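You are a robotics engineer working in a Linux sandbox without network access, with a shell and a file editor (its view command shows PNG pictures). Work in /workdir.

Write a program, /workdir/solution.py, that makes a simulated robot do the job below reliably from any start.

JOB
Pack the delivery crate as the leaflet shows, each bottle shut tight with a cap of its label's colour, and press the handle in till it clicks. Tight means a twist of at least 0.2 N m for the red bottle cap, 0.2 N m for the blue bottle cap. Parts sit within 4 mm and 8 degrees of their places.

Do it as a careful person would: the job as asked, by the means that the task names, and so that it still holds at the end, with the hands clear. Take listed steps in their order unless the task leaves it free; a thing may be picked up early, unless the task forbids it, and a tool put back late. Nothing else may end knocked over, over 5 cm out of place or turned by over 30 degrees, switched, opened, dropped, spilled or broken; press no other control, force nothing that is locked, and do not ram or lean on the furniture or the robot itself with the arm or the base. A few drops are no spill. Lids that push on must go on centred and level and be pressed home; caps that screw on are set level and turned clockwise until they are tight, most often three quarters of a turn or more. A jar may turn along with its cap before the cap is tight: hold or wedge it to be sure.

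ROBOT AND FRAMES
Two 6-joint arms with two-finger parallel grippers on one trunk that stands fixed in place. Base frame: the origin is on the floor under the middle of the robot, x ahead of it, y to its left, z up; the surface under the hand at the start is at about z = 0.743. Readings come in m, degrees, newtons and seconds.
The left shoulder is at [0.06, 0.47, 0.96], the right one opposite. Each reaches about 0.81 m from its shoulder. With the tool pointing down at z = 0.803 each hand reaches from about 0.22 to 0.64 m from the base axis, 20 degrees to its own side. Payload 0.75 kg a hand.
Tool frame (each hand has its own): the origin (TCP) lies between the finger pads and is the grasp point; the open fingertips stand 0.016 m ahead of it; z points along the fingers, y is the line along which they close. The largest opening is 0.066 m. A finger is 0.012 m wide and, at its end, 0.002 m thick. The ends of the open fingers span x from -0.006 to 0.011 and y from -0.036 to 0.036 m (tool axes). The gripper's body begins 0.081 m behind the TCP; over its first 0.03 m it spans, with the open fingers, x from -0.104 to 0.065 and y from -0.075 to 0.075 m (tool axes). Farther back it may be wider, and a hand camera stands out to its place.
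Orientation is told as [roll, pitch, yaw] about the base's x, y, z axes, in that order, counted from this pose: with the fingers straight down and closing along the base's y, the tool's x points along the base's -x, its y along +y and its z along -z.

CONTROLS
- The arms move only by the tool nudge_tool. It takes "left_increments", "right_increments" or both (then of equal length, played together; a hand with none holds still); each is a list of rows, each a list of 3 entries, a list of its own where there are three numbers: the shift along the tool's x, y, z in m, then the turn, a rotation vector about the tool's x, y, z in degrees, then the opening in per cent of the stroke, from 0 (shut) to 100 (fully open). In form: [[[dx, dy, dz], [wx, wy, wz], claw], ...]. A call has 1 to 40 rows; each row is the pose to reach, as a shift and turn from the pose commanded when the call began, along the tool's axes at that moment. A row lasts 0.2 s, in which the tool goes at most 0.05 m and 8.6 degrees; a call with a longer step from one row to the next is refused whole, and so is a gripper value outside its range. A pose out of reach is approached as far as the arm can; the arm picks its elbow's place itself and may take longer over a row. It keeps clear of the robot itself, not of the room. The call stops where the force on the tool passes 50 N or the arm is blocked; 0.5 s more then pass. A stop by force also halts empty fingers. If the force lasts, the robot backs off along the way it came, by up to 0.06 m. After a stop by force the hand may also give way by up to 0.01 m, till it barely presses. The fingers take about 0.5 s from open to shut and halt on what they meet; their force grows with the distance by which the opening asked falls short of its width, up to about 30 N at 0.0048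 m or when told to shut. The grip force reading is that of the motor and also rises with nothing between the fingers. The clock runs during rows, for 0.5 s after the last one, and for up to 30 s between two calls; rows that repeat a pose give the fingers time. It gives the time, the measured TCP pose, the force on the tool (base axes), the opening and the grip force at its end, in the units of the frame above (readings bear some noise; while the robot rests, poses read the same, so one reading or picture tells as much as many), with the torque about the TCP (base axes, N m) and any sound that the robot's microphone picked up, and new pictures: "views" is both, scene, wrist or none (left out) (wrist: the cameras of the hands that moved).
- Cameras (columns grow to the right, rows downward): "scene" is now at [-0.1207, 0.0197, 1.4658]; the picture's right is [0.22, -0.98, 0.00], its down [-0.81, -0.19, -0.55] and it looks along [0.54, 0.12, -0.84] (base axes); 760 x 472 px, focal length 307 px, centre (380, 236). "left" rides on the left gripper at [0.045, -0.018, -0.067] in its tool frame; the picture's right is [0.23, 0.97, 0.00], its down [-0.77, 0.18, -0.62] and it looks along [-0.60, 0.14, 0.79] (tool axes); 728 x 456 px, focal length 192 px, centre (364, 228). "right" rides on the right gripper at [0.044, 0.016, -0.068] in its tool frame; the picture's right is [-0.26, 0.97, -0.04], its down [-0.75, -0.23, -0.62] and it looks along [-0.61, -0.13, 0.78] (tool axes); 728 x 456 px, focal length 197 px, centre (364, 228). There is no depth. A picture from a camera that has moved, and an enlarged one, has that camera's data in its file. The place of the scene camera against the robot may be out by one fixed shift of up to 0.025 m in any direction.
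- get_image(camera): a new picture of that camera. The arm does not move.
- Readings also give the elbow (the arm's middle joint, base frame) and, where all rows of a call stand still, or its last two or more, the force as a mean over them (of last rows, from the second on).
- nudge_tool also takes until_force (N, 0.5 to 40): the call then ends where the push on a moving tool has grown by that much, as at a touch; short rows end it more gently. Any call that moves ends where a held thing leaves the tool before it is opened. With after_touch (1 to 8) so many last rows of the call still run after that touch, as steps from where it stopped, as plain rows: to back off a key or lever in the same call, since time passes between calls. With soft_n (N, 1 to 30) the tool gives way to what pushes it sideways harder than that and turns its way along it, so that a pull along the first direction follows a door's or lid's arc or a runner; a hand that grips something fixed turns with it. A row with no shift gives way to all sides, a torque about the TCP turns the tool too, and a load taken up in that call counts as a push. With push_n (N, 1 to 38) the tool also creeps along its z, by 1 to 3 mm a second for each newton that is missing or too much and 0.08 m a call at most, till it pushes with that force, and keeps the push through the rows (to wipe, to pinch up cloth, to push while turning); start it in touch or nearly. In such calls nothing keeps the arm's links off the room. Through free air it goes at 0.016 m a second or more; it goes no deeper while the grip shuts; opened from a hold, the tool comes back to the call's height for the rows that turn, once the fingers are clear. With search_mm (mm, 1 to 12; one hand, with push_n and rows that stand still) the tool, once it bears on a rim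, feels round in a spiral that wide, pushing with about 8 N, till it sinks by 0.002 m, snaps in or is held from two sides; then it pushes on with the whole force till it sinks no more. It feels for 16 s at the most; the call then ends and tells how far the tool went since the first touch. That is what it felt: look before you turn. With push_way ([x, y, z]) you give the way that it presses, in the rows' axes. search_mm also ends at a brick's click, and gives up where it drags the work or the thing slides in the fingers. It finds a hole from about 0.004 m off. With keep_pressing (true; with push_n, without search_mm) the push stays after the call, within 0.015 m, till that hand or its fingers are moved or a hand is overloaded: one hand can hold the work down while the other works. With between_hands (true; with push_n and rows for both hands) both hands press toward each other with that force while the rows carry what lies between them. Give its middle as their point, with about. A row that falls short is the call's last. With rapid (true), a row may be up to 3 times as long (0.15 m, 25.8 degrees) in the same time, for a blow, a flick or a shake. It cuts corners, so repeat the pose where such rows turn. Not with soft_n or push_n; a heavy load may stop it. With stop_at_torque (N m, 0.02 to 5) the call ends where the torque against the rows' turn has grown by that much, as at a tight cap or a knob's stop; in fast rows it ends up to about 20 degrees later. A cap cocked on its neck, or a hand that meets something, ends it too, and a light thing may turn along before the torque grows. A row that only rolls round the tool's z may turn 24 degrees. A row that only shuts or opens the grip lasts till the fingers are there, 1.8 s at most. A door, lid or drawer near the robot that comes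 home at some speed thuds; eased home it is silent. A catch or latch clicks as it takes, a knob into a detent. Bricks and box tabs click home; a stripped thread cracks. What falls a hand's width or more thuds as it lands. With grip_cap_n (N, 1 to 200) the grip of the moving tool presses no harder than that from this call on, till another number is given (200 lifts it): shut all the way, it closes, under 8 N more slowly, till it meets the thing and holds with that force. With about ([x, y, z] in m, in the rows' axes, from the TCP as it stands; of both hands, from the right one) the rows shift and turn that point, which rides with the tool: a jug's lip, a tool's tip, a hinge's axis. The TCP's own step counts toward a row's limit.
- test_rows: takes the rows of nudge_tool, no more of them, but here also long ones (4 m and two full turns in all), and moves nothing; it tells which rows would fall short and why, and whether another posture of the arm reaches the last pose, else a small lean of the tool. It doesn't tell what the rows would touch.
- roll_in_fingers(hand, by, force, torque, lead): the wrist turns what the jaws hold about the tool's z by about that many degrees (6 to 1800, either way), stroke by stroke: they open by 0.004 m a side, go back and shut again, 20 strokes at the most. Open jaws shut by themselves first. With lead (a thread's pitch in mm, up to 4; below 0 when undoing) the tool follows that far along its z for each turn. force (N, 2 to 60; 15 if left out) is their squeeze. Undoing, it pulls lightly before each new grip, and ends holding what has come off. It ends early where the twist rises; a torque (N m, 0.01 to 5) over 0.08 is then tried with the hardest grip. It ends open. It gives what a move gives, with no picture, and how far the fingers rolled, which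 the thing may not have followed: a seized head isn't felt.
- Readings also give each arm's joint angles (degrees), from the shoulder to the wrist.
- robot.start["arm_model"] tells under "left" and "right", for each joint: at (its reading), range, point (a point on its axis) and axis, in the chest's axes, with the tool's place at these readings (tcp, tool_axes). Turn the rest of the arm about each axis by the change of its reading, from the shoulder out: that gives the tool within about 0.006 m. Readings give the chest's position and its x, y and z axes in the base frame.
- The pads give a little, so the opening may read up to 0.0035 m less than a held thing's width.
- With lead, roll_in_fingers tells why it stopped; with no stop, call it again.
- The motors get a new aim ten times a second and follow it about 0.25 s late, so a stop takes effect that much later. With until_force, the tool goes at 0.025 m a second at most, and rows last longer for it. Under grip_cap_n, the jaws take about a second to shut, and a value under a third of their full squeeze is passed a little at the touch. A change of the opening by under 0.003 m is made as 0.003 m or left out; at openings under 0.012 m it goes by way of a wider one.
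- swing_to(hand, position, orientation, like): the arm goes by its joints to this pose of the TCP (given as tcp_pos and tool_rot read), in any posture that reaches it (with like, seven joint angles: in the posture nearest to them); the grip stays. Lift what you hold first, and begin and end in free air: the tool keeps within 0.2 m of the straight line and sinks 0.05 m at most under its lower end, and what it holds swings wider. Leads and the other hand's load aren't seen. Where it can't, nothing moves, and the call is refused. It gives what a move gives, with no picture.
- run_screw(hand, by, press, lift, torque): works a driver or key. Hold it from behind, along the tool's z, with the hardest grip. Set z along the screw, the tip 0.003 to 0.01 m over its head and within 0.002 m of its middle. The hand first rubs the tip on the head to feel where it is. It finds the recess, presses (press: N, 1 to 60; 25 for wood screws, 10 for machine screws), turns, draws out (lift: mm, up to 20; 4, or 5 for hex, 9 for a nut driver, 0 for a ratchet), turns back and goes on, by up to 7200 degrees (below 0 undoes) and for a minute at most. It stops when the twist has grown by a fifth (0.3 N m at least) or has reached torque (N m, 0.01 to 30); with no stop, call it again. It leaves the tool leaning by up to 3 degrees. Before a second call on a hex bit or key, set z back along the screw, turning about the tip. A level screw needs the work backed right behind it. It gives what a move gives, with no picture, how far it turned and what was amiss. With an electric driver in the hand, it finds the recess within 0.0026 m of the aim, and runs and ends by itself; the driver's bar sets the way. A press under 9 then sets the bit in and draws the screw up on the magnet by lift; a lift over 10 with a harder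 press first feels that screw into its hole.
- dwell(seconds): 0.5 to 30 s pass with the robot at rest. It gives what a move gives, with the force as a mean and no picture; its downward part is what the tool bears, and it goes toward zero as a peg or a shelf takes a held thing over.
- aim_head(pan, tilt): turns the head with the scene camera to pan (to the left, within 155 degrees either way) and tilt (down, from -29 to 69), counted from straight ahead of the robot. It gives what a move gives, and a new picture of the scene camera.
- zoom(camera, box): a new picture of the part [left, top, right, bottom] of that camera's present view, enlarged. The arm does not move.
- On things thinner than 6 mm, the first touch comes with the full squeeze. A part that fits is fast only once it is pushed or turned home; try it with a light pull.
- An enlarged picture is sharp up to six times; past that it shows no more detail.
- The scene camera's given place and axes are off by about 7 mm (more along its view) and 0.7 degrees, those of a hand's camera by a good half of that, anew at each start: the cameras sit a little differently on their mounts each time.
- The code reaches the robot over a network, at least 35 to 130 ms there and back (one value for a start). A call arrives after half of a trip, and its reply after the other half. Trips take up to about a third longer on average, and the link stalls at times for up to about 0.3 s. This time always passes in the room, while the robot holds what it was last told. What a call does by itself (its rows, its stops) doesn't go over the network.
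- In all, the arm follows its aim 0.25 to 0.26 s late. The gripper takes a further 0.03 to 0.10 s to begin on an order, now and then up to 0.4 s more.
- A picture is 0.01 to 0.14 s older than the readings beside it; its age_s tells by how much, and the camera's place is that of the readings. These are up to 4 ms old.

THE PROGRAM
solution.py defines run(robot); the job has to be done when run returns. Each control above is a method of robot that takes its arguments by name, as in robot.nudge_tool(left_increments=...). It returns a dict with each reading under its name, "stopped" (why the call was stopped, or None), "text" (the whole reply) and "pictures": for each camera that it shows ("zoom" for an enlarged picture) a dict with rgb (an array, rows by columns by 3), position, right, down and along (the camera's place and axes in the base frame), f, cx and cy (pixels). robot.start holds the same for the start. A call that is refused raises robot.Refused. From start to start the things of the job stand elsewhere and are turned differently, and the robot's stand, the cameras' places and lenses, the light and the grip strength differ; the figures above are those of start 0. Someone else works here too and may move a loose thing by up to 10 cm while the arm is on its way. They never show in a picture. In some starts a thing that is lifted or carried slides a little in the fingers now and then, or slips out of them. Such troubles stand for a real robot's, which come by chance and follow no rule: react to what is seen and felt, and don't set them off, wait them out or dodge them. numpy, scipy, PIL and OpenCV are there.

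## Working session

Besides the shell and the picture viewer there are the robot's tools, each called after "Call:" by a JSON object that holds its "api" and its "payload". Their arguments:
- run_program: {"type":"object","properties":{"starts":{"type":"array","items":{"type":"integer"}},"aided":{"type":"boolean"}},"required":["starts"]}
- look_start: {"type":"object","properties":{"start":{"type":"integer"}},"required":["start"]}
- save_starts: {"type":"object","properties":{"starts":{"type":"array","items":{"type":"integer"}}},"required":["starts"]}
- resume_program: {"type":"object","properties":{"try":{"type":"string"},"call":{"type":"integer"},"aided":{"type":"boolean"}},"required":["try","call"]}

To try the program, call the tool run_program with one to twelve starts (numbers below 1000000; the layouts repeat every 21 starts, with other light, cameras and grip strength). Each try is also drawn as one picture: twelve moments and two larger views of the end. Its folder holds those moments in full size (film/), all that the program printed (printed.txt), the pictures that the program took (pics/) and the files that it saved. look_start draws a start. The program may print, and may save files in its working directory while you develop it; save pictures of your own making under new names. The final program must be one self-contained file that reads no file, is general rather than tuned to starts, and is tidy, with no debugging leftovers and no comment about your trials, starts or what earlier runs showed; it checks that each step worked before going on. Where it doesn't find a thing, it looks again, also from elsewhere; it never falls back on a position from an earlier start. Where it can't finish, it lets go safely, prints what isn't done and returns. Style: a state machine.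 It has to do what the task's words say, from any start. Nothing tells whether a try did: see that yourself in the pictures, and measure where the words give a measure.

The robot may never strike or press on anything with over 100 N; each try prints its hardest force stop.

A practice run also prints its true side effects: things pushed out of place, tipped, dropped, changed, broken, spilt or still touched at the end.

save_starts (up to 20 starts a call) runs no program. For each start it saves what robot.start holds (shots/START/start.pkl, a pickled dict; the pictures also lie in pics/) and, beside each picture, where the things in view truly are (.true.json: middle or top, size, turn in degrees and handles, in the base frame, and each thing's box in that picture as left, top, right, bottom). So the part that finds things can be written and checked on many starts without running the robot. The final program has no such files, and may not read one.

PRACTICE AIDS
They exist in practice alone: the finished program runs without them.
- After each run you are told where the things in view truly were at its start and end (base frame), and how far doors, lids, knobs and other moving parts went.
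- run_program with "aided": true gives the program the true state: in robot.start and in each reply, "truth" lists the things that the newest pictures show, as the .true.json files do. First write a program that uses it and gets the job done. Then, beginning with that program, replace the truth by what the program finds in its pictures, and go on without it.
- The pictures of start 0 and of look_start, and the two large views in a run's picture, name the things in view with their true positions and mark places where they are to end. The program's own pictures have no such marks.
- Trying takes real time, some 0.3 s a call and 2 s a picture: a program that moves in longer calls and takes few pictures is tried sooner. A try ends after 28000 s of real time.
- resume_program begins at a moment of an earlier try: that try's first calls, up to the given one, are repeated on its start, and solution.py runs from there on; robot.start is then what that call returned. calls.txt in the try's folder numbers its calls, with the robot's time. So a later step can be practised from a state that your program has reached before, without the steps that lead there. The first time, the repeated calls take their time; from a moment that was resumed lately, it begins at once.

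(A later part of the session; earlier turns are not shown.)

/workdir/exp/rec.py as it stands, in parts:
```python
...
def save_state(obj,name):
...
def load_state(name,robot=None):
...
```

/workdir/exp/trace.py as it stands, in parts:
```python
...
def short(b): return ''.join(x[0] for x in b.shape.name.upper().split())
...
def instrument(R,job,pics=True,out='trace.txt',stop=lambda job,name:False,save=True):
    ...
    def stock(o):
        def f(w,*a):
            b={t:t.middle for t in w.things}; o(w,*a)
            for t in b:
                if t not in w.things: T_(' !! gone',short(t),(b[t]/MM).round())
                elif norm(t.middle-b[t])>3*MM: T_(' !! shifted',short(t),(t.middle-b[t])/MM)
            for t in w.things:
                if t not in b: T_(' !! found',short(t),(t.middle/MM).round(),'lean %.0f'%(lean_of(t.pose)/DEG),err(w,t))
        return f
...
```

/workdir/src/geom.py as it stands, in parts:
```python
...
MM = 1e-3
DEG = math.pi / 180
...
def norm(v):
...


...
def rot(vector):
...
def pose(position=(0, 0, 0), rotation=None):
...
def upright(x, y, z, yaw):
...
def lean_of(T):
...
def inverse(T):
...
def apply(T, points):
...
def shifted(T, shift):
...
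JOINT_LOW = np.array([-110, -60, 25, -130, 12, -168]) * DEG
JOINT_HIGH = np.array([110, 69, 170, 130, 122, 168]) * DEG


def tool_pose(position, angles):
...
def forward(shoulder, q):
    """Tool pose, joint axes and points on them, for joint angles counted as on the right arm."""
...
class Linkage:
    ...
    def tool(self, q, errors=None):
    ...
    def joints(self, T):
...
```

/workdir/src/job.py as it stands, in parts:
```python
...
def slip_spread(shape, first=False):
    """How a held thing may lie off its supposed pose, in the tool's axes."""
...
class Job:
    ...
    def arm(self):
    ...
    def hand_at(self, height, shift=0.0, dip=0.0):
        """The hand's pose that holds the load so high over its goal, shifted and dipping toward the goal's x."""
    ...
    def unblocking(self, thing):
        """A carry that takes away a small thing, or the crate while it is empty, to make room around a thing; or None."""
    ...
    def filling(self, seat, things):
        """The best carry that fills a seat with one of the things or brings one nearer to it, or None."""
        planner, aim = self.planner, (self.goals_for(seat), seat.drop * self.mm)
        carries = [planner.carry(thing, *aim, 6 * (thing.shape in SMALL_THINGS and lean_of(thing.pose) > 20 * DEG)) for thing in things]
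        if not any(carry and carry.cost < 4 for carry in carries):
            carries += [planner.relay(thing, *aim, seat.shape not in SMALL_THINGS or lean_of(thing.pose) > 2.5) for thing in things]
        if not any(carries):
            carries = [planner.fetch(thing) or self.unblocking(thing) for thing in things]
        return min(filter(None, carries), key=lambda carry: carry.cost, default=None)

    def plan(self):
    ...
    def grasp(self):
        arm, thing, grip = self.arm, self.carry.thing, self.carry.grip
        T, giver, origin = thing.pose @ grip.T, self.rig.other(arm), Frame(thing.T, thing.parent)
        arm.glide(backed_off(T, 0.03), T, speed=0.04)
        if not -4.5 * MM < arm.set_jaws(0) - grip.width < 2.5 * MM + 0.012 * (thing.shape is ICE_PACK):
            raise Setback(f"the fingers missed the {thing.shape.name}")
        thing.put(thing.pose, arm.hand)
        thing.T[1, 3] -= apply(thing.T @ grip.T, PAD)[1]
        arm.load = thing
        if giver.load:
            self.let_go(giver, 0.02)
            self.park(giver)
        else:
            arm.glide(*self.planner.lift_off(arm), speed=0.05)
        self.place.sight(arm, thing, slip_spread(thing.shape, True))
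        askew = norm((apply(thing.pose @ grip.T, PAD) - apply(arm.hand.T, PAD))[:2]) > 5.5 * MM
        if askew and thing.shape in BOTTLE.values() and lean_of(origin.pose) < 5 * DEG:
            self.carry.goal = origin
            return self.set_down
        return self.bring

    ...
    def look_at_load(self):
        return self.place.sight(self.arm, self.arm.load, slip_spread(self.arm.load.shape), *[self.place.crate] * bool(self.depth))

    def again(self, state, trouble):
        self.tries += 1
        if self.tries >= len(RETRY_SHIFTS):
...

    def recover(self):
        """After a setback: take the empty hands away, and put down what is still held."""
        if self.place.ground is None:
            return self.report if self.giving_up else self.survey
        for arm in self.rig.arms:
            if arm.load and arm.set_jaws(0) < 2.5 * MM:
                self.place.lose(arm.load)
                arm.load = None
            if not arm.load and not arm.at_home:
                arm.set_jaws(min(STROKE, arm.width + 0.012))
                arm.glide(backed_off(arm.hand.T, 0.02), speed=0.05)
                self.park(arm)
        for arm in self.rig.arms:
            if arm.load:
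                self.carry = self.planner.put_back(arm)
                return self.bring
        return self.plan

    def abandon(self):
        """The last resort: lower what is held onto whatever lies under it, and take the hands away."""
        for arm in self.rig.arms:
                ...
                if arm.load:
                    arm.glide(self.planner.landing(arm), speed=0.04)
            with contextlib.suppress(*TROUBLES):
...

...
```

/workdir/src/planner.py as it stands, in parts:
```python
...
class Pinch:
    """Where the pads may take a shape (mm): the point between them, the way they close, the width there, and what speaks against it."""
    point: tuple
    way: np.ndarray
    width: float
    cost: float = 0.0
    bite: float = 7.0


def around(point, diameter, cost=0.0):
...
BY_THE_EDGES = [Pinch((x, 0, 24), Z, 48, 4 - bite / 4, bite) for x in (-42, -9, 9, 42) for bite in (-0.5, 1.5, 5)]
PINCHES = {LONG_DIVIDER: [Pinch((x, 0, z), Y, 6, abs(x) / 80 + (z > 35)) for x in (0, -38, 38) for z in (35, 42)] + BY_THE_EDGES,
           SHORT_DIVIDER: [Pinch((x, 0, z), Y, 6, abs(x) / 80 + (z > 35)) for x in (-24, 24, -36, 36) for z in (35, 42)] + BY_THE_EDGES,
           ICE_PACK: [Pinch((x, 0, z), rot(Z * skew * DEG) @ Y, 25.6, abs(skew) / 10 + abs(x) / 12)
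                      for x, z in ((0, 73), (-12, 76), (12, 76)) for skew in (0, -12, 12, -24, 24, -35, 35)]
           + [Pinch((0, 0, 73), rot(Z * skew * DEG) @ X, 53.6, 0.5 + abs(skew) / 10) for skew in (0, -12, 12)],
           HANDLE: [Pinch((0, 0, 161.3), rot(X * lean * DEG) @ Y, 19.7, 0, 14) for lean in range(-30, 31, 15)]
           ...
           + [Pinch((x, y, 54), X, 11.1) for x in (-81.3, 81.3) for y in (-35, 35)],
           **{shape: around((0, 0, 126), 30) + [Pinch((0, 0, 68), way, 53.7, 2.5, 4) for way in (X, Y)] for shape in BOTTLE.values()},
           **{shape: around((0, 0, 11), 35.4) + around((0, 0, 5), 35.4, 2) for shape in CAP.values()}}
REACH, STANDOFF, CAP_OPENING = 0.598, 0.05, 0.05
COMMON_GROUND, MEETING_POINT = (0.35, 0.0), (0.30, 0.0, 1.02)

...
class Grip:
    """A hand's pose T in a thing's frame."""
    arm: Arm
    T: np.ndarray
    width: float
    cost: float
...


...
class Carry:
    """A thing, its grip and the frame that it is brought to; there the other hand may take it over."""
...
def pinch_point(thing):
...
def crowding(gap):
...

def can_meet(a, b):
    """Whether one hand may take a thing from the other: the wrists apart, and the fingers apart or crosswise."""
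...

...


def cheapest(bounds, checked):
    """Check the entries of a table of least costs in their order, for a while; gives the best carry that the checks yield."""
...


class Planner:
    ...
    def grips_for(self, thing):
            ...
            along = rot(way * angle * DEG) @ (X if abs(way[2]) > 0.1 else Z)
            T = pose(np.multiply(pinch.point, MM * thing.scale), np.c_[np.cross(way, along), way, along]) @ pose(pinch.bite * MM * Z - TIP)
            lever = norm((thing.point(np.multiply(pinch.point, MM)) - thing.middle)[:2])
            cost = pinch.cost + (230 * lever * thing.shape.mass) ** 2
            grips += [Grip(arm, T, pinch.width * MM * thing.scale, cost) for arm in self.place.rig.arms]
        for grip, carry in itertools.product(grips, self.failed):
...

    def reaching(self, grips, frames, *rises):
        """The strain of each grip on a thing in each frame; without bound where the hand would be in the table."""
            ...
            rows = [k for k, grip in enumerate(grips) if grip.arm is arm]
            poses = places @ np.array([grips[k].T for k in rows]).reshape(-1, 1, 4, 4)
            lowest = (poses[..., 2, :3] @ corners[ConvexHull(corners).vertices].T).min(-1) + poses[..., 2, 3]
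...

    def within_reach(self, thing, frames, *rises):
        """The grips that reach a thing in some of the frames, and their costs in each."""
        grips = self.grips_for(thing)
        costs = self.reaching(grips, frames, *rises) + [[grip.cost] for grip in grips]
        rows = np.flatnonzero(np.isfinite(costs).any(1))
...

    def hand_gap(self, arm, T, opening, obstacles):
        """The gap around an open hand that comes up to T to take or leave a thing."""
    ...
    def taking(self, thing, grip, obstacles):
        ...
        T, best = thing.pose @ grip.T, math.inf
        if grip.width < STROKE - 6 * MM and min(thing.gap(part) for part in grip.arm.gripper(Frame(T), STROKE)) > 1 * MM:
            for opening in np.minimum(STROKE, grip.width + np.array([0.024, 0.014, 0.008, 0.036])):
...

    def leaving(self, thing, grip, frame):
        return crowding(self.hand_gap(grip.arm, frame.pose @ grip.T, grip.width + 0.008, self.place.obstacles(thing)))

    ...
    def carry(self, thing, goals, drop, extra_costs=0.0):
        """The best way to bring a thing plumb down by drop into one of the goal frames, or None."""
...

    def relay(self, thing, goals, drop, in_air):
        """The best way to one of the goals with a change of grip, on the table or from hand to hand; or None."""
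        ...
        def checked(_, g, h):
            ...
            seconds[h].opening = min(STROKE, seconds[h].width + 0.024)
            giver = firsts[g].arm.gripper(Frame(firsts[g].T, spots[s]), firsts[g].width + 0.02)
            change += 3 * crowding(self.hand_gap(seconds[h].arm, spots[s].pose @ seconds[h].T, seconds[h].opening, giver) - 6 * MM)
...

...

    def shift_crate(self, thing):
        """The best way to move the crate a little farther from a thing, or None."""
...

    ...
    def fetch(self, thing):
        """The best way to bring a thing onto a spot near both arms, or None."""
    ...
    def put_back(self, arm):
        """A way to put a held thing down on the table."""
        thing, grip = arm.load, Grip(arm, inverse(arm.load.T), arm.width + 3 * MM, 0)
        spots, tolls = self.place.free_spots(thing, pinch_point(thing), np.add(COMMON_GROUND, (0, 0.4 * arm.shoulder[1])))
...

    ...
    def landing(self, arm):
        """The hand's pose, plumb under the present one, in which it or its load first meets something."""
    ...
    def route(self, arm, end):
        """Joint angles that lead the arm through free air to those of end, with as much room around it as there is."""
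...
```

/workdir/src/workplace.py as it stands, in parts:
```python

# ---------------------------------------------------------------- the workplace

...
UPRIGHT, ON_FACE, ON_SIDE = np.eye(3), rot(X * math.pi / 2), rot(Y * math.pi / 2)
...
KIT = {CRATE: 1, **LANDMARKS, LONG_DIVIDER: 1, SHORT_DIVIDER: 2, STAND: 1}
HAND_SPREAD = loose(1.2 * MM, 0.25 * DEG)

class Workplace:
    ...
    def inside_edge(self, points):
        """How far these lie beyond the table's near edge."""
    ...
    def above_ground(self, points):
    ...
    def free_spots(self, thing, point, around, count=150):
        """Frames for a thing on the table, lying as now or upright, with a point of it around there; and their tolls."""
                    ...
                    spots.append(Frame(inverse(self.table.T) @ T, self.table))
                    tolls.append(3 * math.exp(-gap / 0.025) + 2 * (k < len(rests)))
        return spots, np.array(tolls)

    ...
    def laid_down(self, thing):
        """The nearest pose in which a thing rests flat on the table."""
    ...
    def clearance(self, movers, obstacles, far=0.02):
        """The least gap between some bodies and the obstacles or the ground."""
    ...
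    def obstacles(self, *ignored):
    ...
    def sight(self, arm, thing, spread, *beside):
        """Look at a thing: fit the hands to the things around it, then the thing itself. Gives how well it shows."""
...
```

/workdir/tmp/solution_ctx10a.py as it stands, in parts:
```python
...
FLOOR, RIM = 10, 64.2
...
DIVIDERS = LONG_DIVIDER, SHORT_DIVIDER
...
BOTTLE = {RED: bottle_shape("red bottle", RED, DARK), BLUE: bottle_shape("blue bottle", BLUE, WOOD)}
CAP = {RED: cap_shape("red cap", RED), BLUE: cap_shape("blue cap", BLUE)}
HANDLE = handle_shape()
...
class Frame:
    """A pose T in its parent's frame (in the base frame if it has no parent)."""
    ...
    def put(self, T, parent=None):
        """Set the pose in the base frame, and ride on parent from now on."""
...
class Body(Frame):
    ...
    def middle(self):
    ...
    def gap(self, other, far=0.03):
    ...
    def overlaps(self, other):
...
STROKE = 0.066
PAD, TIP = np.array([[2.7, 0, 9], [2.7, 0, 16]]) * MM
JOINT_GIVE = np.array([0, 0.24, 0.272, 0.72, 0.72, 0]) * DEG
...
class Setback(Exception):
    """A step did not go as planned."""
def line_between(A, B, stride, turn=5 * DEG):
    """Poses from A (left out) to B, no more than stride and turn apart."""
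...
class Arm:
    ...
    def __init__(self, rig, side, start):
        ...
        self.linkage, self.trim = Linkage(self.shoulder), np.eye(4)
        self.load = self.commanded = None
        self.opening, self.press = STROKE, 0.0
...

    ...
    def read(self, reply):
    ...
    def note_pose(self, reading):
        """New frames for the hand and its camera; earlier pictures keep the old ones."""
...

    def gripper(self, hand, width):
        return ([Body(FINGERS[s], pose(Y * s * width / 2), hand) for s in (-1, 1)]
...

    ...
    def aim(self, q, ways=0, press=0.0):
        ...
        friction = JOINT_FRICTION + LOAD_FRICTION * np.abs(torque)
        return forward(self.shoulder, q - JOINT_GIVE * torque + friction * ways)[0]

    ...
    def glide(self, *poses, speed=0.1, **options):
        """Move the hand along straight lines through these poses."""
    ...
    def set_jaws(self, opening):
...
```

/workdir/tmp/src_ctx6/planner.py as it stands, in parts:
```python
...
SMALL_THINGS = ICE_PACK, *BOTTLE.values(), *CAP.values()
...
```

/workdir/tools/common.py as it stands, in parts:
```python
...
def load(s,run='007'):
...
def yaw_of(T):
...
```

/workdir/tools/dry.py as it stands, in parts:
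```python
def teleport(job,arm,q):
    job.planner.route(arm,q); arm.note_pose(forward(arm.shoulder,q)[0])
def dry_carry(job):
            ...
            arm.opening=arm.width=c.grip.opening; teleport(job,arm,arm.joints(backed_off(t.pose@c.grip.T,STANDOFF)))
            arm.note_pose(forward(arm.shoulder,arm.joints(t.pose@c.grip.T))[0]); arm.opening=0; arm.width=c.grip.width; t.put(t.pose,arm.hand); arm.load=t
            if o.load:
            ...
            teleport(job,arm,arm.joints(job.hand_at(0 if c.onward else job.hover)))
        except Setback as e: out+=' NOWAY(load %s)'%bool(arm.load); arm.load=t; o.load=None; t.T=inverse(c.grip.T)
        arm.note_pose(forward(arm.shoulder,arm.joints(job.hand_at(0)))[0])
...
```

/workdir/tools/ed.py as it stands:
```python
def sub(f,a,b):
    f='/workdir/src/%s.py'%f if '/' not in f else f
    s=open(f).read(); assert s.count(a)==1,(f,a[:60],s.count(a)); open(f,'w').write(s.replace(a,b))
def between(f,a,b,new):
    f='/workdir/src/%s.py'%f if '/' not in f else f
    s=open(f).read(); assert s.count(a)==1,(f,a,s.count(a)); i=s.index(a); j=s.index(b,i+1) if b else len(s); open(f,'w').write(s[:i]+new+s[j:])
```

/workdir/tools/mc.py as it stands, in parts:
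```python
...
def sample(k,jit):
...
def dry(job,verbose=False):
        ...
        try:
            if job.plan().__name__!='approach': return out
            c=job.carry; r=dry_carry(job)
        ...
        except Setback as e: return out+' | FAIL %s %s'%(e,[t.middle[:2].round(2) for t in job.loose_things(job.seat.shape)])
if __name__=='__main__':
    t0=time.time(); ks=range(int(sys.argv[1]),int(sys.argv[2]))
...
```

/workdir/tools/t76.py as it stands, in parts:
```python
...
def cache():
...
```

```bash
cd /workdir && PYTHONPATH=tools python3 - <<'EOF'
from ed import sub, between
sub('geom','''JOINT_HIGH = np.array([110, 69, 170, 130, 122, 168]) * DEG
''','''JOINT_HIGH = np.array([110, 69, 170, 130, 122, 168]) * DEG
JOINT_STOPS = np.array([[-174, -103, 18, -174, -104, -174], [174, 69.9, 177, 174, 125.5, 174]]) * DEG
''')
sub('arms','''        return forward(self.shoulder, q - JOINT_GIVE * torque + friction * ways)[0]''','''        return forward(self.shoulder, (q - JOINT_GIVE * torque + friction * ways).clip(*JOINT_STOPS))[0]''')
sub('arms','''    def gripper(self, hand, width):''','''    def reaches(self, T):
        return norm((self.tool(self.joints(T).clip(*JOINT_STOPS)) - T)[:3, 3]) < 2 * MM

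    def gripper(self, hand, width):''')
sub('arms','''        self.load = self.commanded = None''','''        self.load = self.load_width = self.commanded = None''')
# planner: skew
sub('planner','''    """Where the pads may take a shape (mm): the point between them, the way they close, the width there, and what speaks against it."""
''','''    """Where the pads may take a shape (mm): the point between them, the way they close, the width there, and what speaks against it.

    They may come askew by some degrees; then the thing turns as they close."""
''')
sub('planner','''    bite: float = 7.0
''','''    bite: float = 7.0
    skew: float = 0.0
''')
sub('planner','''[Pinch((x, 0, z), rot(Z * skew * DEG) @ Y, 25.6, abs(skew) / 10 + abs(x) / 12)''','''[Pinch((x, 0, z), Y, 25.6, abs(skew) / 10 + abs(x) / 12, skew=skew)''')
sub('planner','''[Pinch((0, 0, 73), rot(Z * skew * DEG) @ X, 53.6, 0.5 + abs(skew) / 10) for''','''[Pinch((0, 0, 73), X, 53.6, 0.5 + abs(skew) / 10, skew=skew) for''')
sub('planner','''    """A hand's pose T in a thing's frame."""
    arm: Arm
    T: np.ndarray
''','''    """A hand's pose in a thing's frame: T as it takes the thing, and held from then on."""
    arm: Arm
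    T: np.ndarray
    held: np.ndarray
''')
sub('planner','''            T = pose(np.multiply(pinch.point, MM * thing.scale), np.c_[np.cross(way, along), way, along]) @ pose(pinch.bite * MM * Z - TIP)
''','''            hand = pose(rotation=np.c_[np.cross(way, along), way, along]) @ pose(pinch.bite * MM * Z - TIP)
            T, held = (upright(*np.multiply(pinch.point, MM * thing.scale), skew) @ hand for skew in (pinch.skew * DEG, 0))
''')
sub('planner','Grip(arm, T, pinch.width','Grip(arm, T, held, pinch.width')
sub('planner','def reaching(self, grips, frames, *rises):','def reaching(self, grips, frames, *rises, taking=False):')
sub('planner','np.array([grips[k].T for k in rows])','np.array([grips[k].T if taking else grips[k].held for k in rows])')
sub('planner','costs = self.reaching(grips, frames, *rises) + [[grip.cost]','costs = self.reaching(grips, frames, *rises, taking=thing in frames) + [[grip.cost]')
sub('planner','frame.pose @ grip.T, grip.width + 0.008','frame.pose @ grip.held, grip.width + 0.008')
sub('planner','Frame(firsts[g].T, spots[s])','Frame(firsts[g].held, spots[s])')
sub('planner','''        thing, grip = arm.load, Grip(arm, inverse(arm.load.T), arm.width + 3 * MM, 0)''','''        thing, held = arm.load, inverse(arm.load.T)
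        grip = Grip(arm, held, held, arm.width + 3 * MM, 0)''')
# job
sub('job','''        thing.put(thing.pose, arm.hand)
        thing.T[1, 3] -= apply(thing.T @ grip.T, PAD)[1]
''','''        thing.put(T @ inverse(grip.held), arm.hand)
        thing.T[1, 3] -= apply(thing.T @ grip.held, PAD)[1]
''')
sub('job','''        self.place.sight(arm, thing, slip_spread(thing.shape, True))
        askew = norm((apply(thing.pose @ grip.T, PAD)''','''        arm.load_width = arm.width
        if self.place.sight(arm, thing, slip_spread(thing.shape, True)) < 0.35:
            raise Setback(f"the {thing.shape.name} does not show in the fingers")
        askew = norm((apply(thing.pose @ grip.held, PAD)''')
sub('job','''        arm.load = thing
        if giver.load:''','''        arm.load, arm.load_width = thing, arm.width
        if giver.load:''')
sub('job','''        return self.place.sight(self.arm, self.arm.load, slip_spread(self.arm.load.shape), *[self.place.crate] * bool(self.depth))
''','''        self.place.sight(self.arm, self.arm.load, slip_spread(self.arm.load.shape), *[self.place.crate] * bool(self.depth))
        if not self.arm.reaches(self.hand_at(0)):
            raise Setback(f"the {self.arm.load.shape.name} cannot be put there as it lies in the fingers")
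''')
sub('job','''    def recover(self):''','''    def touch_down(self, arm):
        """Lower the load till it bears on whatever lies under it."""
        for T in line_between(arm.hand.T, self.planner.landing(arm), 0.01):
            arm.glide(T, speed=0.03)
            if arm.hand.T[2, 3] > T[2, 3] + 4 * MM:
                return

    def still_holds(self, arm):
        """Whether the load is in the fingers as it was. One that has caught there otherwise is lowered, to be let go."""
        if arm.set_jaws(0) < 2.5 * MM:
            return False
        if abs(arm.width - arm.load_width) < 4 * MM and self.place.sight(arm, arm.load, 2 * slip_spread(arm.load.shape, True)) > 0.5:
            return True
        self.touch_down(arm)
        return False

    def recover(self):''')
sub('job','''            if arm.load and arm.set_jaws(0) < 2.5 * MM:''','''            if arm.load and not self.still_holds(arm):''')
sub('job','''                    arm.glide(self.planner.landing(arm), speed=0.04)''','''                    self.touch_down(arm)''')
sub('job','''"""The last resort: lower what is held onto whatever lies under it, and take the hands away."""''','''"""The last resort: put down what is held where it is, and take the hands away."""''')
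EOF
grep -h -A3 -E "shut [0-9]" runs/0{34,42,43,47,49}*/trace.txt | grep -B1 BRING | grep " fit " | awk '{print $3}' | sort -n | head -20 | tr '\n' ' '; grep -h " fit " runs/0{34,42,43,47,49}*/trace.txt | wc -l
```

```text
0.50 0.55 0.63 0.65 0.66 0.67 0.67 0.68 0.69 0.69 0.70 0.70 0.71 0.71 0.71 0.72 0.72 0.73 0.74 0.74 4302
```

```bash
cd /workdir/tools && sed -i 's/arm.width=c.grip.width; t.put(t.pose,arm.hand); arm.load=t/arm.width=c.grip.width; t.put(t.pose@c.grip.T@inverse(c.grip.held),arm.hand); arm.load=t/; s/t.T=inverse(c.grip.T)/t.T=inverse(c.grip.held)/; s/^    job.planner.route(arm,q); arm.note_pose/    P=job.planner.route(arm,q); ROUTES.extend([[(arm.tool(x)@arm.load.T) for x in [arm.q]+P]] if arm.load else []); arm.note_pose/' dry.py && sed -i '1i ROUTES=[]' dry.py && cat > dmc.py <<'EOF'
# drop Monte Carlo: dmc.py first last [kinds] ; failing cases go to tmp/dmc/
import sys; _a=sys.argv; sys.argv=['x']
exec(open('/workdir/tools/mc.py').read().split("if __name__")[0])
os.makedirs('/workdir/tmp/dmc',exist_ok=True)
def fork(job): n='/tmp/fork%d.pkl'%os.getpid(); save_state((job,''),n); return load_state(n)[0]
def drop(job,route,rnd):
    w,t=job.place,job.carry.thing; s=t.shape
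    rests=[ON_FACE,ON_FACE.T] if s in (*DIVIDERS,HANDLE) else [UPRIGHT,rot(X*math.pi)] if s in CAP.values() else [ON_FACE,ON_FACE,ON_SIDE,UPRIGHT]
    for _ in range(300):
        T0=route[rnd.integers(len(route))]; p=apply(T0,s.middle*t.scale); h=p[2]-w.table.T[2,3]; p=p+rnd.normal(size=3)*(.015+.2*h)
        R=rot(Z*(yaw_of(T0)+rnd.normal()*(.5 if s in (*DIVIDERS,HANDLE) else 9)))@rests[rnd.integers(len(rests))]
        t.put(pose(p-R@s.middle*t.scale,R),w.table); t.put(w.laid_down(t),w.table)
        if s in DIVIDERS and (abs(apply(inverse(w.crate.pose),t.middle)[:2])<(.075,.06)).all(): t.T=shifted(t.T,Z*(RIM+.3)*job.mm)
        if w.inside_edge(t.middle)>0 and min(t.gap(o) for o in w.things if o is not t)>-.0005 and not any(t.overlaps(o) for o in w.things if o is not t) and w.above_ground(t.skin).min()>-.002: return True
def chain(j,t):
    out=''
    while t.parent is j.place.table:
        try:
            if j.plan().__name__!='approach': break
            c=j.carry; out+=' |%s[%.0f]%s'%(short(c.thing),c.cost,dry_carry(j))
        except Setback as e: return out+' |FAIL %s'%t.middle[:2].round(2)
    return out
if _a[0]=='dmc.py':
  for k in range(int(_a[1]),int(_a[2])):
    job=sample(k,1); rnd=np.random.default_rng(k); n=0
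    while job.plan().__name__=='approach':
        j=fork(job); ROUTES.clear(); dry_carry(job); n+=1; t=j.carry.thing
        if (len(_a)<4 or short(t) in _a[3:]) and ROUTES and drop(j,sum(ROUTES,[]),rnd):
            for a in j.rig.arms: a.note_pose(forward(a.shoulder,a.home)[0])
            save_state((j,''),f'/workdir/tmp/dmc/{k}_{n}_{short(t)}.pkl'); t0=time.time(); m=t.middle; lean=lean_of(t.pose)/DEG
            e=[min(j.place.inside_edge(apply(T,t.shape.middle)) for T in r)/MM for r in ROUTES]
            print(f'{k}_{n}_{short(t)}','edge%.0f'%min(e),(m/MM).round().astype(int),'lean %.0f'%lean,chain(j,t),'%.0fs'%(time.time()-t0),flush=True)
EOF
export OMP_NUM_THREADS=1; (timeout 570 python3 dmc.py 0 11 LD SD IP RB BB H > ../tmp/dmc_a.txt 2>&1 & timeout 570 python3 dmc.py 11 21 LD SD IP RB BB H > ../tmp/dmc_b.txt 2>&1; wait); cat ../tmp/dmc_[ab].txt | wc -l; cat ../tmp/dmc_[ab].txt | grep -E "FAIL|NOWAY|Error" | cut -c1-220; tail -qn1 ../tmp/dmc_[ab].txt | cut -c1-100
```

```text
109
3_1_LD edge164 [470 156 808] lean 90  |LD[12] l w48 t10/10>table90 |LD[13] l w48 t10/10>table90 |LD[13] l w48 t10/10>table90 |LD[13] l w48 t10/10>table90 |LD[13] l w48 t10/10>table90 |LD[13] l w48 t10/10>table90 |LD[12] 
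4_7_RB edge276 [584  91 758] lean 90  |RB[3] r w29 t20/20>table0 |RB[1] l w29 t20/20>SEAT |BB[1] r w29 t30/30>SEAT |FAIL [0.58 0.09] 11s
5_5_IP edge181 [ 435 -161  747] lean 90  |FAIL [ 0.43 -0.16] 11s
5_8_BB edge188 [547 -53 762] lean 90  |FAIL [ 0.55 -0.05] 8s
13_4_IP edge251 [482 264 747] lean 90  |IP[2] r w24 t40/40>SEAT |IP[6] l w50 t0/0>table90 |IP[6] l w50 t10/10>table90 |IP[6] l w50 t10/10>table90 |IP[6] l w50 t0/0>table90 |IP[6] l w50 t10/10>table90 |IP[6] l w50 t10/10>
13_5_IP edge193 [ 504 -163  747] lean 90  |IP[6] r w50 t20/20>table90 |IP[6] l w50 t10/10>table90 |IP[6] l w50 t10/10>table90 |IP[6] l w50 t0/0>table90 |IP[6] l w50 t10/10>table90 |IP[6] l w50 t10/10>table90 |IP[6] l w50
7_4_IP edge258 [653 165 754] lean 90  |IP[2] l w25 t30/30>SEAT |RB[2] l w29 t20/20>table0 |IP[16] l 
14_4_SD edge48 [450  45 806] lean 90  |SD[28] l w46 t0/0>table90 |SD[28] l w46 t0/0>table90 |SD[24] 
```

```bash
cd /workdir/tools; cat ../tmp/dmc_[ab].txt | grep -E "_(LD|SD|IP|H) " | sed -E 's/edge/e/; s/ +/ /g; s/lean /l/; s/table/T/g' | cut -c1-135 | sort -t_ -k3,3.2 -s; cat ../tmp/dmc_[ab].txt | awk '{sub("edge","",$2); if ($2+0<30) print $1,$2}' | tr '\n' ','
```

```text
0_14_H e44 [ 340 -153 752] l90 |H[6] r w20 t10/58>air l w20 t50/25>SEAT 2s
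1_14_H e32 [297 -88 755] l90 |H[5] l w21 t0/90>SEAT 3s
2_15_H e37 [333 -22 750] l90 |H[5] r w8 t0/34>air l w19 t42/18>SEAT 2s
3_14_H e23 [308 -56 751] l90 |H[6] r w20 t20/49>air l w20 t34/25>SEAT 2s
4_14_H e57 [ 380 -198 742] l90 |H[6] r w19 t20/39>air l w19 t45/25>SEAT 2s
5_14_H e37 [ 352 -195 744] l90 |H[5] r w9 t10/24>air l w21 t42/18>SEAT 3s
6_14_H e79 [ 302 -127 756] l90 |H[5] r w8 t0/51>air l w19 t24/18>SEAT 2s
11_14_H e26 [304 -3 745] l90 |H[6] r w19 t10/71>air l w19 t38/33>SEAT 2s
12_17_H e-34 [ 398 -178 757] l90 |H[7] r w18 t20/54>air l w18 t40/10>SEAT 2s
13_14_H e76 [ 333 -207 744] l90 |H[6] r w18 t0/90>SEAT 2s
0_4_IP e222 [491 283 755] l90 |IP[1] l w26 t30/30>SEAT |IP[5] l w55 t40/50>T0 |IP[1] l w26 t10/10>SEAT 7s
0_5_IP e191 [577 125 791] l0 |IP[2] l w26 t20/20>SEAT 2s
1_4_IP e81 [ 501 -176 796] l0 |IP[3] r w28 t50/50>SEAT 2s
1_5_IP e177 [ 622 -186 796] l0 |IP[5] r w58 t20/20>T0 |IP[1] l w28 t10/10>SEAT 4s
2_4_IP e271 [541 338 753] l90 |IP[3] l w24 t30/30>SEAT |BC[2] l w34 t0/0>T0 |IP[6] l w51 t30/60>T0 |IP[0] l w24 t0/0>SEAT 15s
2_5_IP e213 [657 40 786] l0 |IP[8] l w51 t50/50>T0 |IP[0] l w24 t0/0>SEAT 5s
3_4_IP e279 [491 292 789] l0 |IP[0] l w25 t0/0>SEAT 2s
3_5_IP e245 [493 457 754] l90 |IP[7] l w53 t30/60>T0 |IP[0] l w25 t0/0>SEAT 5s
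4_4_IP e262 [541 265 745] l90 |IP[1] l w24 t10/10>SEAT |IP[7] l w51 t20/70>T0 |IP[0] l w24 t0/0>SEAT 9s
4_5_IP e57 [253 98 778] l0 |IP[0] l w24 t0/0>SEAT 2s
5_4_IP e253 [514 305 784] l0 |IP[1] l w27 t20/20>SEAT 3s
5_5_IP e181 [ 435 -161 747] l90 |FAIL [ 0.43 -0.16] 11s
6_4_IP e258 [504 306 759] l90 |IP[0] l w25 t0/0>SEAT |IP[10] l w52 t30/30>T90 |IP[8] l w52 t30/30>T90 |IP[7] l w52 t20/70>T0 |IP[0] l w
6_5_IP e100 [355 56 793] l0 |IP[0] l w25 t0/0>SEAT 2s
7_4_IP e258 [653 165 754] l90 |IP[2] l w25 t30/30>SEAT |RB[2] l w29 t20/20>T0 |IP[16] l w52 t40/40>T90 |IP[14] l w52 t20/20>T90 |IP[14]
11_4_IP e-49 [341 28 762] l90 |IP[3] l w25 t40/40>SEAT |IP[7] l w25 t0/0>T90 |IP[5] l w25 t40/50>T0 |IP[1] l w25 t30/30>SEAT 10s
11_5_IP e211 [650 127 782] l0 |IP[2] l w25 t30/30>SEAT 1s
12_6_IP e189 [447 357 760] l90 |IP[5] l w24 t40/40>T0 |IP[0] l w24 t0/0>SEAT |IP[14] l w50 t30/30>T90 |IP[13] l w50 t30/30>T90 |IP[13] 
12_7_IP e52 [608 -43 773] l90 |IP[11] r w24 t38/60>T0 |IP[0] l w24 t0/0>SEAT 6s
12_8_IP e52 [323 119 793] l0 |IP[0] l w24 t0/0>SEAT 2s
13_4_IP e251 [482 264 747] l90 |IP[2] r w24 t40/40>SEAT |IP[6] l w50 t0/0>T90 |IP[6] l w50 t10/10>T90 |IP[6] l w50 t10/10>T90 |IP[6] l 
13_5_IP e193 [ 504 -163 747] l90 |IP[6] r w50 t20/20>T90 |IP[6] l w50 t10/10>T90 |IP[6] l w50 t10/10>T90 |IP[6] l w50 t0/0>T90 |IP[6] l
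0_1_LD e134 [474 80 811] l90 |LD[6] r w49 t30/54>air l w6 t45/10>SEAT 2s
1_1_LD e179 [460 80 817] l90 |LD[7] r w52 t50/60>air l w6 t38/10>SEAT 1s
2_1_LD e125 [464 104 805] l90 |LD[9] l w46 t0/0>T90 |LD[8] r w46 t10/62>air l w6 t32/20>SEAT 4s
3_1_LD e164 [470 156 808] l90 |LD[12] l w48 t10/10>T90 |LD[13] l w48 t10/10>T90 |LD[13] l w48 t10/10>T90 |LD[13] l w48 t10/10>T90 |LD[1
4_1_LD e177 [502 56 797] l90 |LD[6] r w46 t30/54>air l w6 t45/10>SEAT 1s
5_1_LD e137 [347 196 737] l90 |LD[8] l w50 t0/42>air r w6 t48/30>SEAT 4s
6_1_LD e152 [490 198 812] l90 |LD[12] l w46 t0/0>T90 |LD[8] r w46 t10/51>air l w6 t43/20>SEAT 4s
7_1_LD e129 [480 -24 807] l90 |LD[7] r w47 t10/30>air l w6 t65/30>SEAT 1s
11_1_LD e174 [515 41 801] l90 |LD[7] r w47 t30/53>air l w6 t53/30>SEAT 1s
12_3_LD e96 [501 114 811] l90 |LD[8] r w44 t40/44>air l w6 t56/10>SEAT 1s
13_1_LD e221 [384 73 798] l90 |LD[6] r w45 t20/54>air l w6 t40/10>SEAT 2s
14_2_LD e124 [387 107 806] l90 |LD[6] r w46 t20/41>air l w6 t53/10>SEAT 2s
0_2_SD e94 [520 128 811] l90 |SD[7] l w49 t20/35>air r w6 t46/30>SEAT 2s
0_3_SD e54 [451 77 811] l90 |SD[6] r w49 t20/38>air l w6 t56/10>SEAT 1s
1_2_SD e96 [506 32 817] l90 |SD[7] r w52 t30/70>air l w6 t31/20>SEAT 2s
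1_3_SD e137 [431 218 747] l90 |SD[10] l w52 t0/46>air r w6 t45/40>SEAT 3s
2_2_SD e50 [449 156 805] l90 |SD[9] l w46 t0/0>T90 |SD[1] l w6 t10/10>SEAT |SD[8] r w46 t10/36>air l w6 t56/10>SEAT 10s
2_3_SD e88 [489 176 805] l90 |SD[9] l w46 t0/0>T90 |SD[8] r w46 t0/61>air l w6 t29/10>SEAT 4s
3_2_SD e126 [529 157 808] l90 |SD[8] l w48 t10/39>air r w6 t45/40>SEAT 2s
3_3_SD e87 [412 206 808] l90 |SD[8] l w48 t0/57>air r w6 t39/40>SEAT 3s
4_2_SD e104 [452 91 797] l90 |SD[10] l w46 t0/0>T90 |SD[1] l w6 t10/10>SEAT |SD[8] r w46 t0/34>air l w6 t56/10>SEAT 7s
4_3_SD e140 [434 272 735] l90 |SD[11] l w46 t10/10>T90 |SD[8] r w46 t0/45>air l w6 t45/10>SEAT 7s
5_2_SD e99 [440 12 804] l90 |SD[6] l w50 t20/65>air r w6 t33/20>SEAT 1s
5_3_SD e76 [456 46 804] l90 |SD[7] r w50 t20/49>air l w6 t45/10>SEAT 2s
6_2_SD e93 [417 141 812] l90 |SD[9] l w46 t0/0>T90 |SD[1] l w6 t10/10>SEAT |SD[8] r w46 t0/38>air l w6 t53/10>SEAT 12s
6_3_SD e55 [338 269 750] l90 |SD[12] l w46 t0/0>T90 |SD[9] r w46 t0/34>air l w6 t56/10>SEAT 7s
7_2_SD e106 [489 20 807] l90 |SD[8] l w47 t20/56>air r w6 t45/30>SEAT 2s
7_3_SD e67 [469 -76 807] l90 |SD[6] r w47 t10/46>air l w6 t47/20>SEAT 2s
11_2_SD e152 [467 13 801] l90 |SD[7] l w47 t20/51>air r w6 t55/30>SEAT 1s
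11_3_SD e129 [500 -11 801] l90 |SD[7] r w47 t20/49>air l w6 t47/20>SEAT 1s
12_4_SD e77 [463 154 811] l90 |SD[14] l w44 t20/20>T90 |SD[1] l w6 t0/0>SEAT |SD[9] r w44 t20/44>air l w6 t46/0>SEAT 6s
12_5_SD e41 [465 188 811] l90 |SD[14] l w44 t10/10>T90 |SD[15] l w44 t20/20>T90 |SD[14] l w44 t10/10>T90 |SD[14] l w44 t10/10>T90 |SD[1
13_2_SD e188 [366 77 798] l90 |SD[6] l w45 t0/47>air r w6 t46/20>SEAT 2s
13_3_SD e156 [361 142 798] l90 |SD[7] l w45 t10/40>air r w6 t46/30>SEAT 2s
14_3_SD e84 [403 98 806] l90 |SD[7] l w46 t10/46>air r w6 t49/30>SEAT 2s
14_4_SD e48 [450 45 806] l90 |SD[28] l w46 t0/0>T90 |SD[28] l w46 t0/0>T90 |SD[24] l w46 t0/0>T90 |SD[25] l w46 t10/10>T90 |SD[29] l w4
3_14_H 23,11_4_IP -49,11_14_H 26,12_17_H -34,
```

```bash
cd /workdir && PYTHONPATH=tools python3 - <<'EOF'
from ed import sub, between
s=open('src/planner.py').read()
a=s.index('def can_meet(a, b):'); b=s.index('def cheapest(')
s=s[:a]+'''def can_meet(givers, takers):
    """For each pair of grips, whether one hand may take over from the other: the wrists apart, and the fingers apart or crosswise."""
    A, B = (np.array([grip.held for grip in grips]).reshape(-1, 4, 4) for grips in (givers, takers))
    wrists, tips = (np.linalg.norm((A @ (0, 0, z, 1))[:, None] - B @ (0, 0, z, 1), axis=-1) for z in (-0.1, 0.01))
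    two_arms = np.not_equal.outer(*([grip.arm.side == "left" for grip in grips] for grips in (givers, takers)))
    return two_arms & (wrists > 0.14) & ((tips > 0.024) | (wrists > 0.2) & (np.abs(A[..., 1] @ B[..., 1].T) < 0.2))


'''+s[b:]
a=s.index('    def relay(self, thing, goals, drop, in_air):'); b=s.index('    def shift_crate(')
s=s[:a]+'''    def meeting_spots(self, thing):
        """Frames for a thing in the air between the arms, over the table; and their tolls."""
        point = MEETING_POINT + X * max(0, 0.09 - self.place.inside_edge(MEETING_POINT))
        spots = [Body(thing.shape, pose(point, R) @ pose(-thing.shape.middle * thing.scale), scale=thing.scale)
                 for R in Rotation.random(600, random_state=0).as_matrix()]
        return spots, np.array([crowding(self.place.clearance([spot], self.place.obstacles(thing), 0.03) - 0.012) for spot in spots])

    def relay(self, thing, goals, drop, handovers, holder=None):
        """The best way to one of the goals with a change of grip on the table, or with one or two from hand to hand; or None."""
        def changes(givers, takers):
            there, onward = (0.4 * self.reaching(grips, spots, 0) if handovers else self.reaching(grips, spots, 0, 0.03)
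                             for grips in (givers, takers))
            least = np.array([(row + tolls + onward).min(1, initial=math.inf) for row in there]).reshape(len(givers), len(takers))
            return there, onward, np.where(can_meet(givers, takers), least, np.inf) if handovers else least

        def checked(_, g, h):
            goal, s = goals[puts[h].argmin()], (there[g] + onward[h] + tolls).argmin()
            cost = takes[g, 0] + there[g, s] + tolls[s] + onward[h, s] + puts[h].min() + 1
            cost += (0 if holder else taking(g)) + (0 if handovers == 2 else leaving(seconds[h], goal))
            if cost == math.inf:
                return None
            change = leaving(firsts[g], spots[s]) + leaving(seconds[h], spots[s])
            tolls[s] += min(change, 3) / 10
            if not handovers:
                return Carry(thing, firsts[g], spots[s], cost + change)
            seconds[h].opening = min(STROKE, seconds[h].width + 0.024)
            giver = firsts[g].arm.gripper(Frame(firsts[g].held, spots[s]), firsts[g].width + 0.02)
            change += 3 * crowding(self.hand_gap(seconds[h].arm, spots[s].pose @ seconds[h].T, seconds[h].opening, giver) - 6 * MM)
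            return fits_around(thing, seconds[h]) and Carry(thing, firsts[g], spots[s], cost + change, Carry(thing, seconds[h], goal, 0))

        spots, tolls = self.meeting_spots(thing) if handovers else self.place.free_spots(thing, pinch_point(thing), COMMON_GROUND)
        firsts, takes = ([holder], np.zeros((1, 1))) if holder else self.within_reach(thing, [thing], 0, 0.03)
        seconds, puts = self.within_reach(thing, goals, 0, drop)
        if handovers == 2:
            lasts, seconds = seconds, [grip for grip in self.grips_for(thing)[::3] if fits_around(thing, grip)]
            puts = (changes(seconds, lasts)[2] + puts.min(1) + [[grip.cost] for grip in seconds]).min(1, initial=math.inf, keepdims=True)
        taking = functools.cache(lambda g: self.taking(thing, firsts[g], self.place.obstacles(thing)))
        leaving = functools.cache(lambda grip, frame: self.leaving(thing, grip, frame))
        there, onward, least = changes(firsts, seconds)
        carry = cheapest(least + takes + puts.min(1), checked)
        if carry and handovers == 2:
            carry.onward = self.relay(thing, goals, drop, 1, carry.onward.grip)
            return carry.onward and carry
        return carry

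'''+s[b:]
s=s.replace('''def can_meet(givers''','''def fits_around(thing, grip):
    """Whether the open hand has room for the thing."""
    hand = grip.arm.gripper(Frame(grip.T, thing), STROKE)
    return grip.width < STROKE - 6 * MM and min(thing.gap(part) for part in hand) > 1 * MM


def can_meet(givers''')
s=s.replace('''        if grip.width < STROKE - 6 * MM and min(thing.gap(part) for part in grip.arm.gripper(Frame(T), STROKE)) > 1 * MM:''','''        if fits_around(thing, grip):''')
s=s.replace('COMMON_GROUND, MEETING_POINT = (0.35, 0.0), (0.30, 0.0, 1.02)','COMMON_GROUND, MEETING_POINT = (0.35, 0.0), np.array([0.30, 0.0, 1.02])')
s=s.replace('''0.5 + abs(skew) / 10, skew=skew) for skew in (0, -12, 12)],''','''0.5 + abs(skew) / 10, skew=skew) for skew in (0, -12, 12)]
           + [Pinch((0, 0, z), way, width, 3, 4) for z in (16, 45) for way, width in ((X, 53.6), (Y, 25.6))],''')
s=s.replace('''           **{shape: around((0, 0, 126), 30) + [Pinch((0, 0, 68), way, 53.7, 2.5, 4) for way in (X, Y)] for shape in BOTTLE.values()},''','''           **{shape: around((0, 0, 126), 30) + BY_THE_BELLY for shape in BOTTLE.values()},''')
s=s.replace('''PINCHES = {LONG''','''BY_THE_BELLY = [Pinch((0, 0, z), way, 53.7, 2.5, 4) for z in (48, 68) for way in (X, Y)]
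PINCHES = {LONG''')
open('src/planner.py','w').write(s)
sub('workplace','+ 2 * (k < len(rests)))','+ LYING_TOLL * (k < len(rests)))')
sub('workplace','HAND_SPREAD = loose','LYING_TOLL = 6\nHAND_SPREAD = loose')
s=open('src/job.py').read()
a=s.index('        carries = [planner.carry(thing, *aim, 6 *'); b=s.index('        return min(filter(None, carries)')
s=s[:a]+'''        small = seat.shape in SMALL_THINGS
        carries = [planner.carry(thing, *aim, LYING_TOLL * (small and lean_of(thing.pose) > 20 * DEG)) for thing in things]
        if not any(carry and carry.cost < 4 for carry in carries):
            carries += [planner.relay(thing, *aim, int(not small or lean_of(thing.pose) > 2.5)) for thing in things]
        for handovers in (1, 2):
            if not any(carries) and seat.shape not in BOTTLE.values():
                carries = [planner.relay(thing, *aim, handovers) for thing in things]
        if not any(carries):
            carries = [planner.fetch(thing) or self.unblocking(thing) for thing in things]
'''+s[b:]
open('src/job.py','w').write(s)
EOF
cd tools; cat > dmc2.py <<'EOF'
# rerun saved drop cases: dmc2.py names...
import sys; _n=sys.argv[1:]
exec(open('/workdir/tools/dmc.py').read())
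for name in _n:
    j,_=load_state(f'/workdir/tmp/dmc/{name}.pkl'); t=j.carry.thing; t0=time.time(); print(name,(t.middle/MM).round().astype(int),'l%.0f'%(lean_of(t.pose)/DEG),chain(j,t).replace('table','T')[:230],'%.0fs'%(time.time()-t0),flush=True)
EOF
export OMP_NUM_THREADS=1; (timeout 500 python3 dmc2.py 3_1_LD 12_5_SD 14_4_SD 6_3_SD 12_17_H 11_14_H 4_7_RB 5_8_BB & timeout 500 python3 dmc2.py 5_5_IP 13_4_IP 13_5_IP 6_4_IP 7_4_IP 12_6_IP; wait)
```

```text
3_1_LD [470 156 808] l90  |LD[6] l w48 t20/35>air r w6 t36/32>air l w6 t49/0>SEAT 4s
12_5_SD [465 188 811] l90  |SD[6] l w44 t10/45>air r w6 t36/32>air l w6 t49/0>SEAT 4s
5_5_IP [ 435 -161  747] l90  |IP[12] r w56 t20/70>T0 |IP[1] r w27 t20/20>SEAT 12s
14_4_SD [450  45 806] l90  |SD[7] l w46 t0/46>air r w6 t45/22>air l w6 t52/20>SEAT 10s
6_3_SD [338 269 750] l90  |SD[8] l w46 t0/55>air r w6 t36/32>air l w6 t49/0>SEAT 7s
12_17_H [ 398 -178  757] l90  |H[7] r w18 t30/59>air l w18 t30/18>SEAT 2s
13_4_IP [482 264 747] l90  |IP[2] r w24 t40/40>SEAT |IP[6] l w50 t0/46>air r w24 t46/30>SEAT 18s
11_14_H [304  -3 745] l90  |H[6] r w19 t10/71>air l w19 t54/36>SEAT 3s
13_5_IP [ 504 -163  747] l90  |IP[6] r w50 t10/54>air l w24 t52/20>SEAT 13s
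4_7_RB [584  91 758] l90  |RB[3] r w29 t20/20>T0 |RB[1] l w29 t20/20>SEAT |BB[1] r w29 t30/30>SEAT |FAIL [0.58 0.09] 13s
5_8_BB [547 -53 762] l90  |BB[35] r w56 t30/30>T90 TAU 7.9>7.4(100) |BB[23] r w56 t10/80>T0 |BB[1] r w31 t20/20>SEAT 10s
6_4_IP [504 306 759] l90  |IP[0] l w25 t0/0>SEAT |IP[7] l w52 t0/46>air r w25 t45/50>SEAT 12s
7_4_IP [653 165 754] l90  |IP[2] l w25 t30/30>SEAT |RB[2] l w29 t20/20>T0 |IP[7] l w52 t50/50>air r w25 t87/20>SEAT 19s
12_6_IP [447 357 760] l90  |IP[5] l w24 t40/40>T0 |IP[0] l w24 t0/0>SEAT |IP[10] l w50 t20/70>T0 |IP[1] l w24 t0/0>SEAT 15s
```

```bash
cd /workdir/tools; export OMP_NUM_THREADS=1; (python3 dmc.py 7 11 > ../tmp/dmc_a.txt 2>&1; python3 dmc.py 21 28 >> ../tmp/dmc_a.txt 2>&1) & (python3 dmc.py 14 21 > ../tmp/dmc_b.txt 2>&1; python3 dmc.py 29 34 >> ../tmp/dmc_b.txt 2>&1); wait
```

```text
Still running in the background as job /tmp/bash_jobs.1000/d170034b3e81 (pid 15208).
```

```bash
cd /workdir/tools; sleep 420; cat ../tmp/dmc_[ab].txt | wc -l; cat ../tmp/dmc_[ab].txt | grep -E "FAIL|NOWAY|Error" | sed -E 's/edge/e/; s/ +/ /g; s/lean /l/; s/table/T/g' | awk '{if (length($0)>200) print substr($0,1,110) " ... " substr($0,length($0)-85); else print}'; tail -qn1 ../tmp/dmc_[ab].txt | cut -c1-20; cat ../tmp/dmc_[ab].txt | grep -E "_[RB]B .*lean 90" | wc -l
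```

```text
342
7_14_H e117 [ 262 -157 751] l90 |H[6] r w8 t10/35>air NOWAY(load True) l w19 t38/31>SEAT 3s
8_16_H e88 [264 -95 745] l90 |H[5] r w9 t0/38>air NOWAY(load True) l w21 t28/30>SEAT 3s
9_7_BB e239 [ 598 -306 776] l90 |BB[3] r w31 t50/50>SEAT TAU 8.2>7.3(60) |RB[1] l w31 t30/30>SEAT |BB[25] r w55 t20/70>T0 NOWAY(load False) |BB[1] r w31 t30/30>SEAT 14s
9_9_BB e180 [637 -20 776] l90 |FAIL [ 0.64 -0.02] 5s
21_5_IP e193 [662 65 755] l90 |FAIL [0.66 0.07] 9s
22_7_BB e193 [646 49 773] l90 |FAIL [0.65 0.05] 3s
22_14_H e24 [278 -22 755] l90 |H[5] r w21 t10/71>air NOWAY(load True) l w21 t42/25>SEAT 4s
23_11_BC e272 [588 57 748] l0 |BC[2] l w34 t20/20>SEAT |FAIL [0.59 0.06] 31s
24_14_H e-7 [238 18 751] l90 |H[6] r w20 t20/49>air NOWAY(load True) l w20 t47/20>SEAT 2s
25_14_H e91 [257 -27 742] l90 |H[5] r w8 t0/57>air NOWAY(load True) l w19 t19/15>SEAT 3s
27_1_LD e152 [394 356 750] l90 |LD[8] l w46 t0/40>air r w6 t50/29>air NOWAY(load False) l w6 t42/10>SEAT 8s
27_4_IP e257 [417 284 759] l90 |IP[0] l w25 t0/0>SEAT |FAIL [0.42 0.28] 22s
15_8_RB e239 [672 44 758] l90 |FAIL [0.67 0.04] 2s
15_11_RC e50 [660 -56 739] l0 |RC[3] l w35 t35/35>SEAT |FAIL [ 0.66 -0.06] 16s
16_5_IP e60 [ 618 -138 748] l90 |FAIL [ 0.62 -0.14] 7s
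16_15_H e26 [278 72 745] l90 |H[6] r w18 t20/49>air NOWAY(load True) l w18 t47/20>SEAT 3s
17_12_BC e165 [538 8 746] l180 |FAIL [0.54 0.01] 40s
18_4_IP e45 [663 -53 745] l90 |IP[11] r w24 t60/60>T0 |IP[1] l w24 t0/0>SEAT |FAIL [ 0.66 -0.05] 14s
20_4_IP e258 [709 151 746] l90 |IP[4] r w24 t10/10>T0 |IP[2] l w24 t30/30>SEAT |FAIL [0.71 0.15] 15s
20_15_H e88 [262 -39 743] l90 |H[5] r w8 t0/57>air NOWAY(load True) l w19 t18/18>SEAT 3s
29_14_RC e87 [574 11 743] l180 |RC[2] l w37 t15/15>SEAT |FAIL [0.57 0.01] 24s
30_10_RB e204 [ 557 -188 776] l90 |RB[23] r w55 t10/80>T0 NOWAY(load False) |RB[1] l w31 t30/30>SEAT TAU 7.7>7.4(20) 14s
31_6_IP e67 [666 -82 745] l90 |FAIL [ 0.67 -0.08] 7s
32_3_SD e129 [554 143 738] l90 |FAIL [0.55 0.14] 8s
32_8_BB e226 [655 -43 762] l90 |FAIL [ 0.65 -0.04] 5s
33_1_C e189 [507 210 813] l90 |LD[9] l w6 t10/10>T0 |IP[4] l w24 t40/40>T0 |IP[3] l w24 t0/0>T0 |BB[3] r w28 t ... 2] r w28 t30/30>T0 |BB[2] r w28 t30/30>T0 |BB[2] r w28 t30/30>T0 |FAIL [0.51 0.21] 11s
33_7_IP e52 [595 27 760] l90 |FAIL [0.6 0.03] 7s
33_11_BB e128 [625 131 773] l90 |FAIL [0.63 0.13] 3s
27_14_H edge90 [377 
33_17_H edge62 [ 335
69
```

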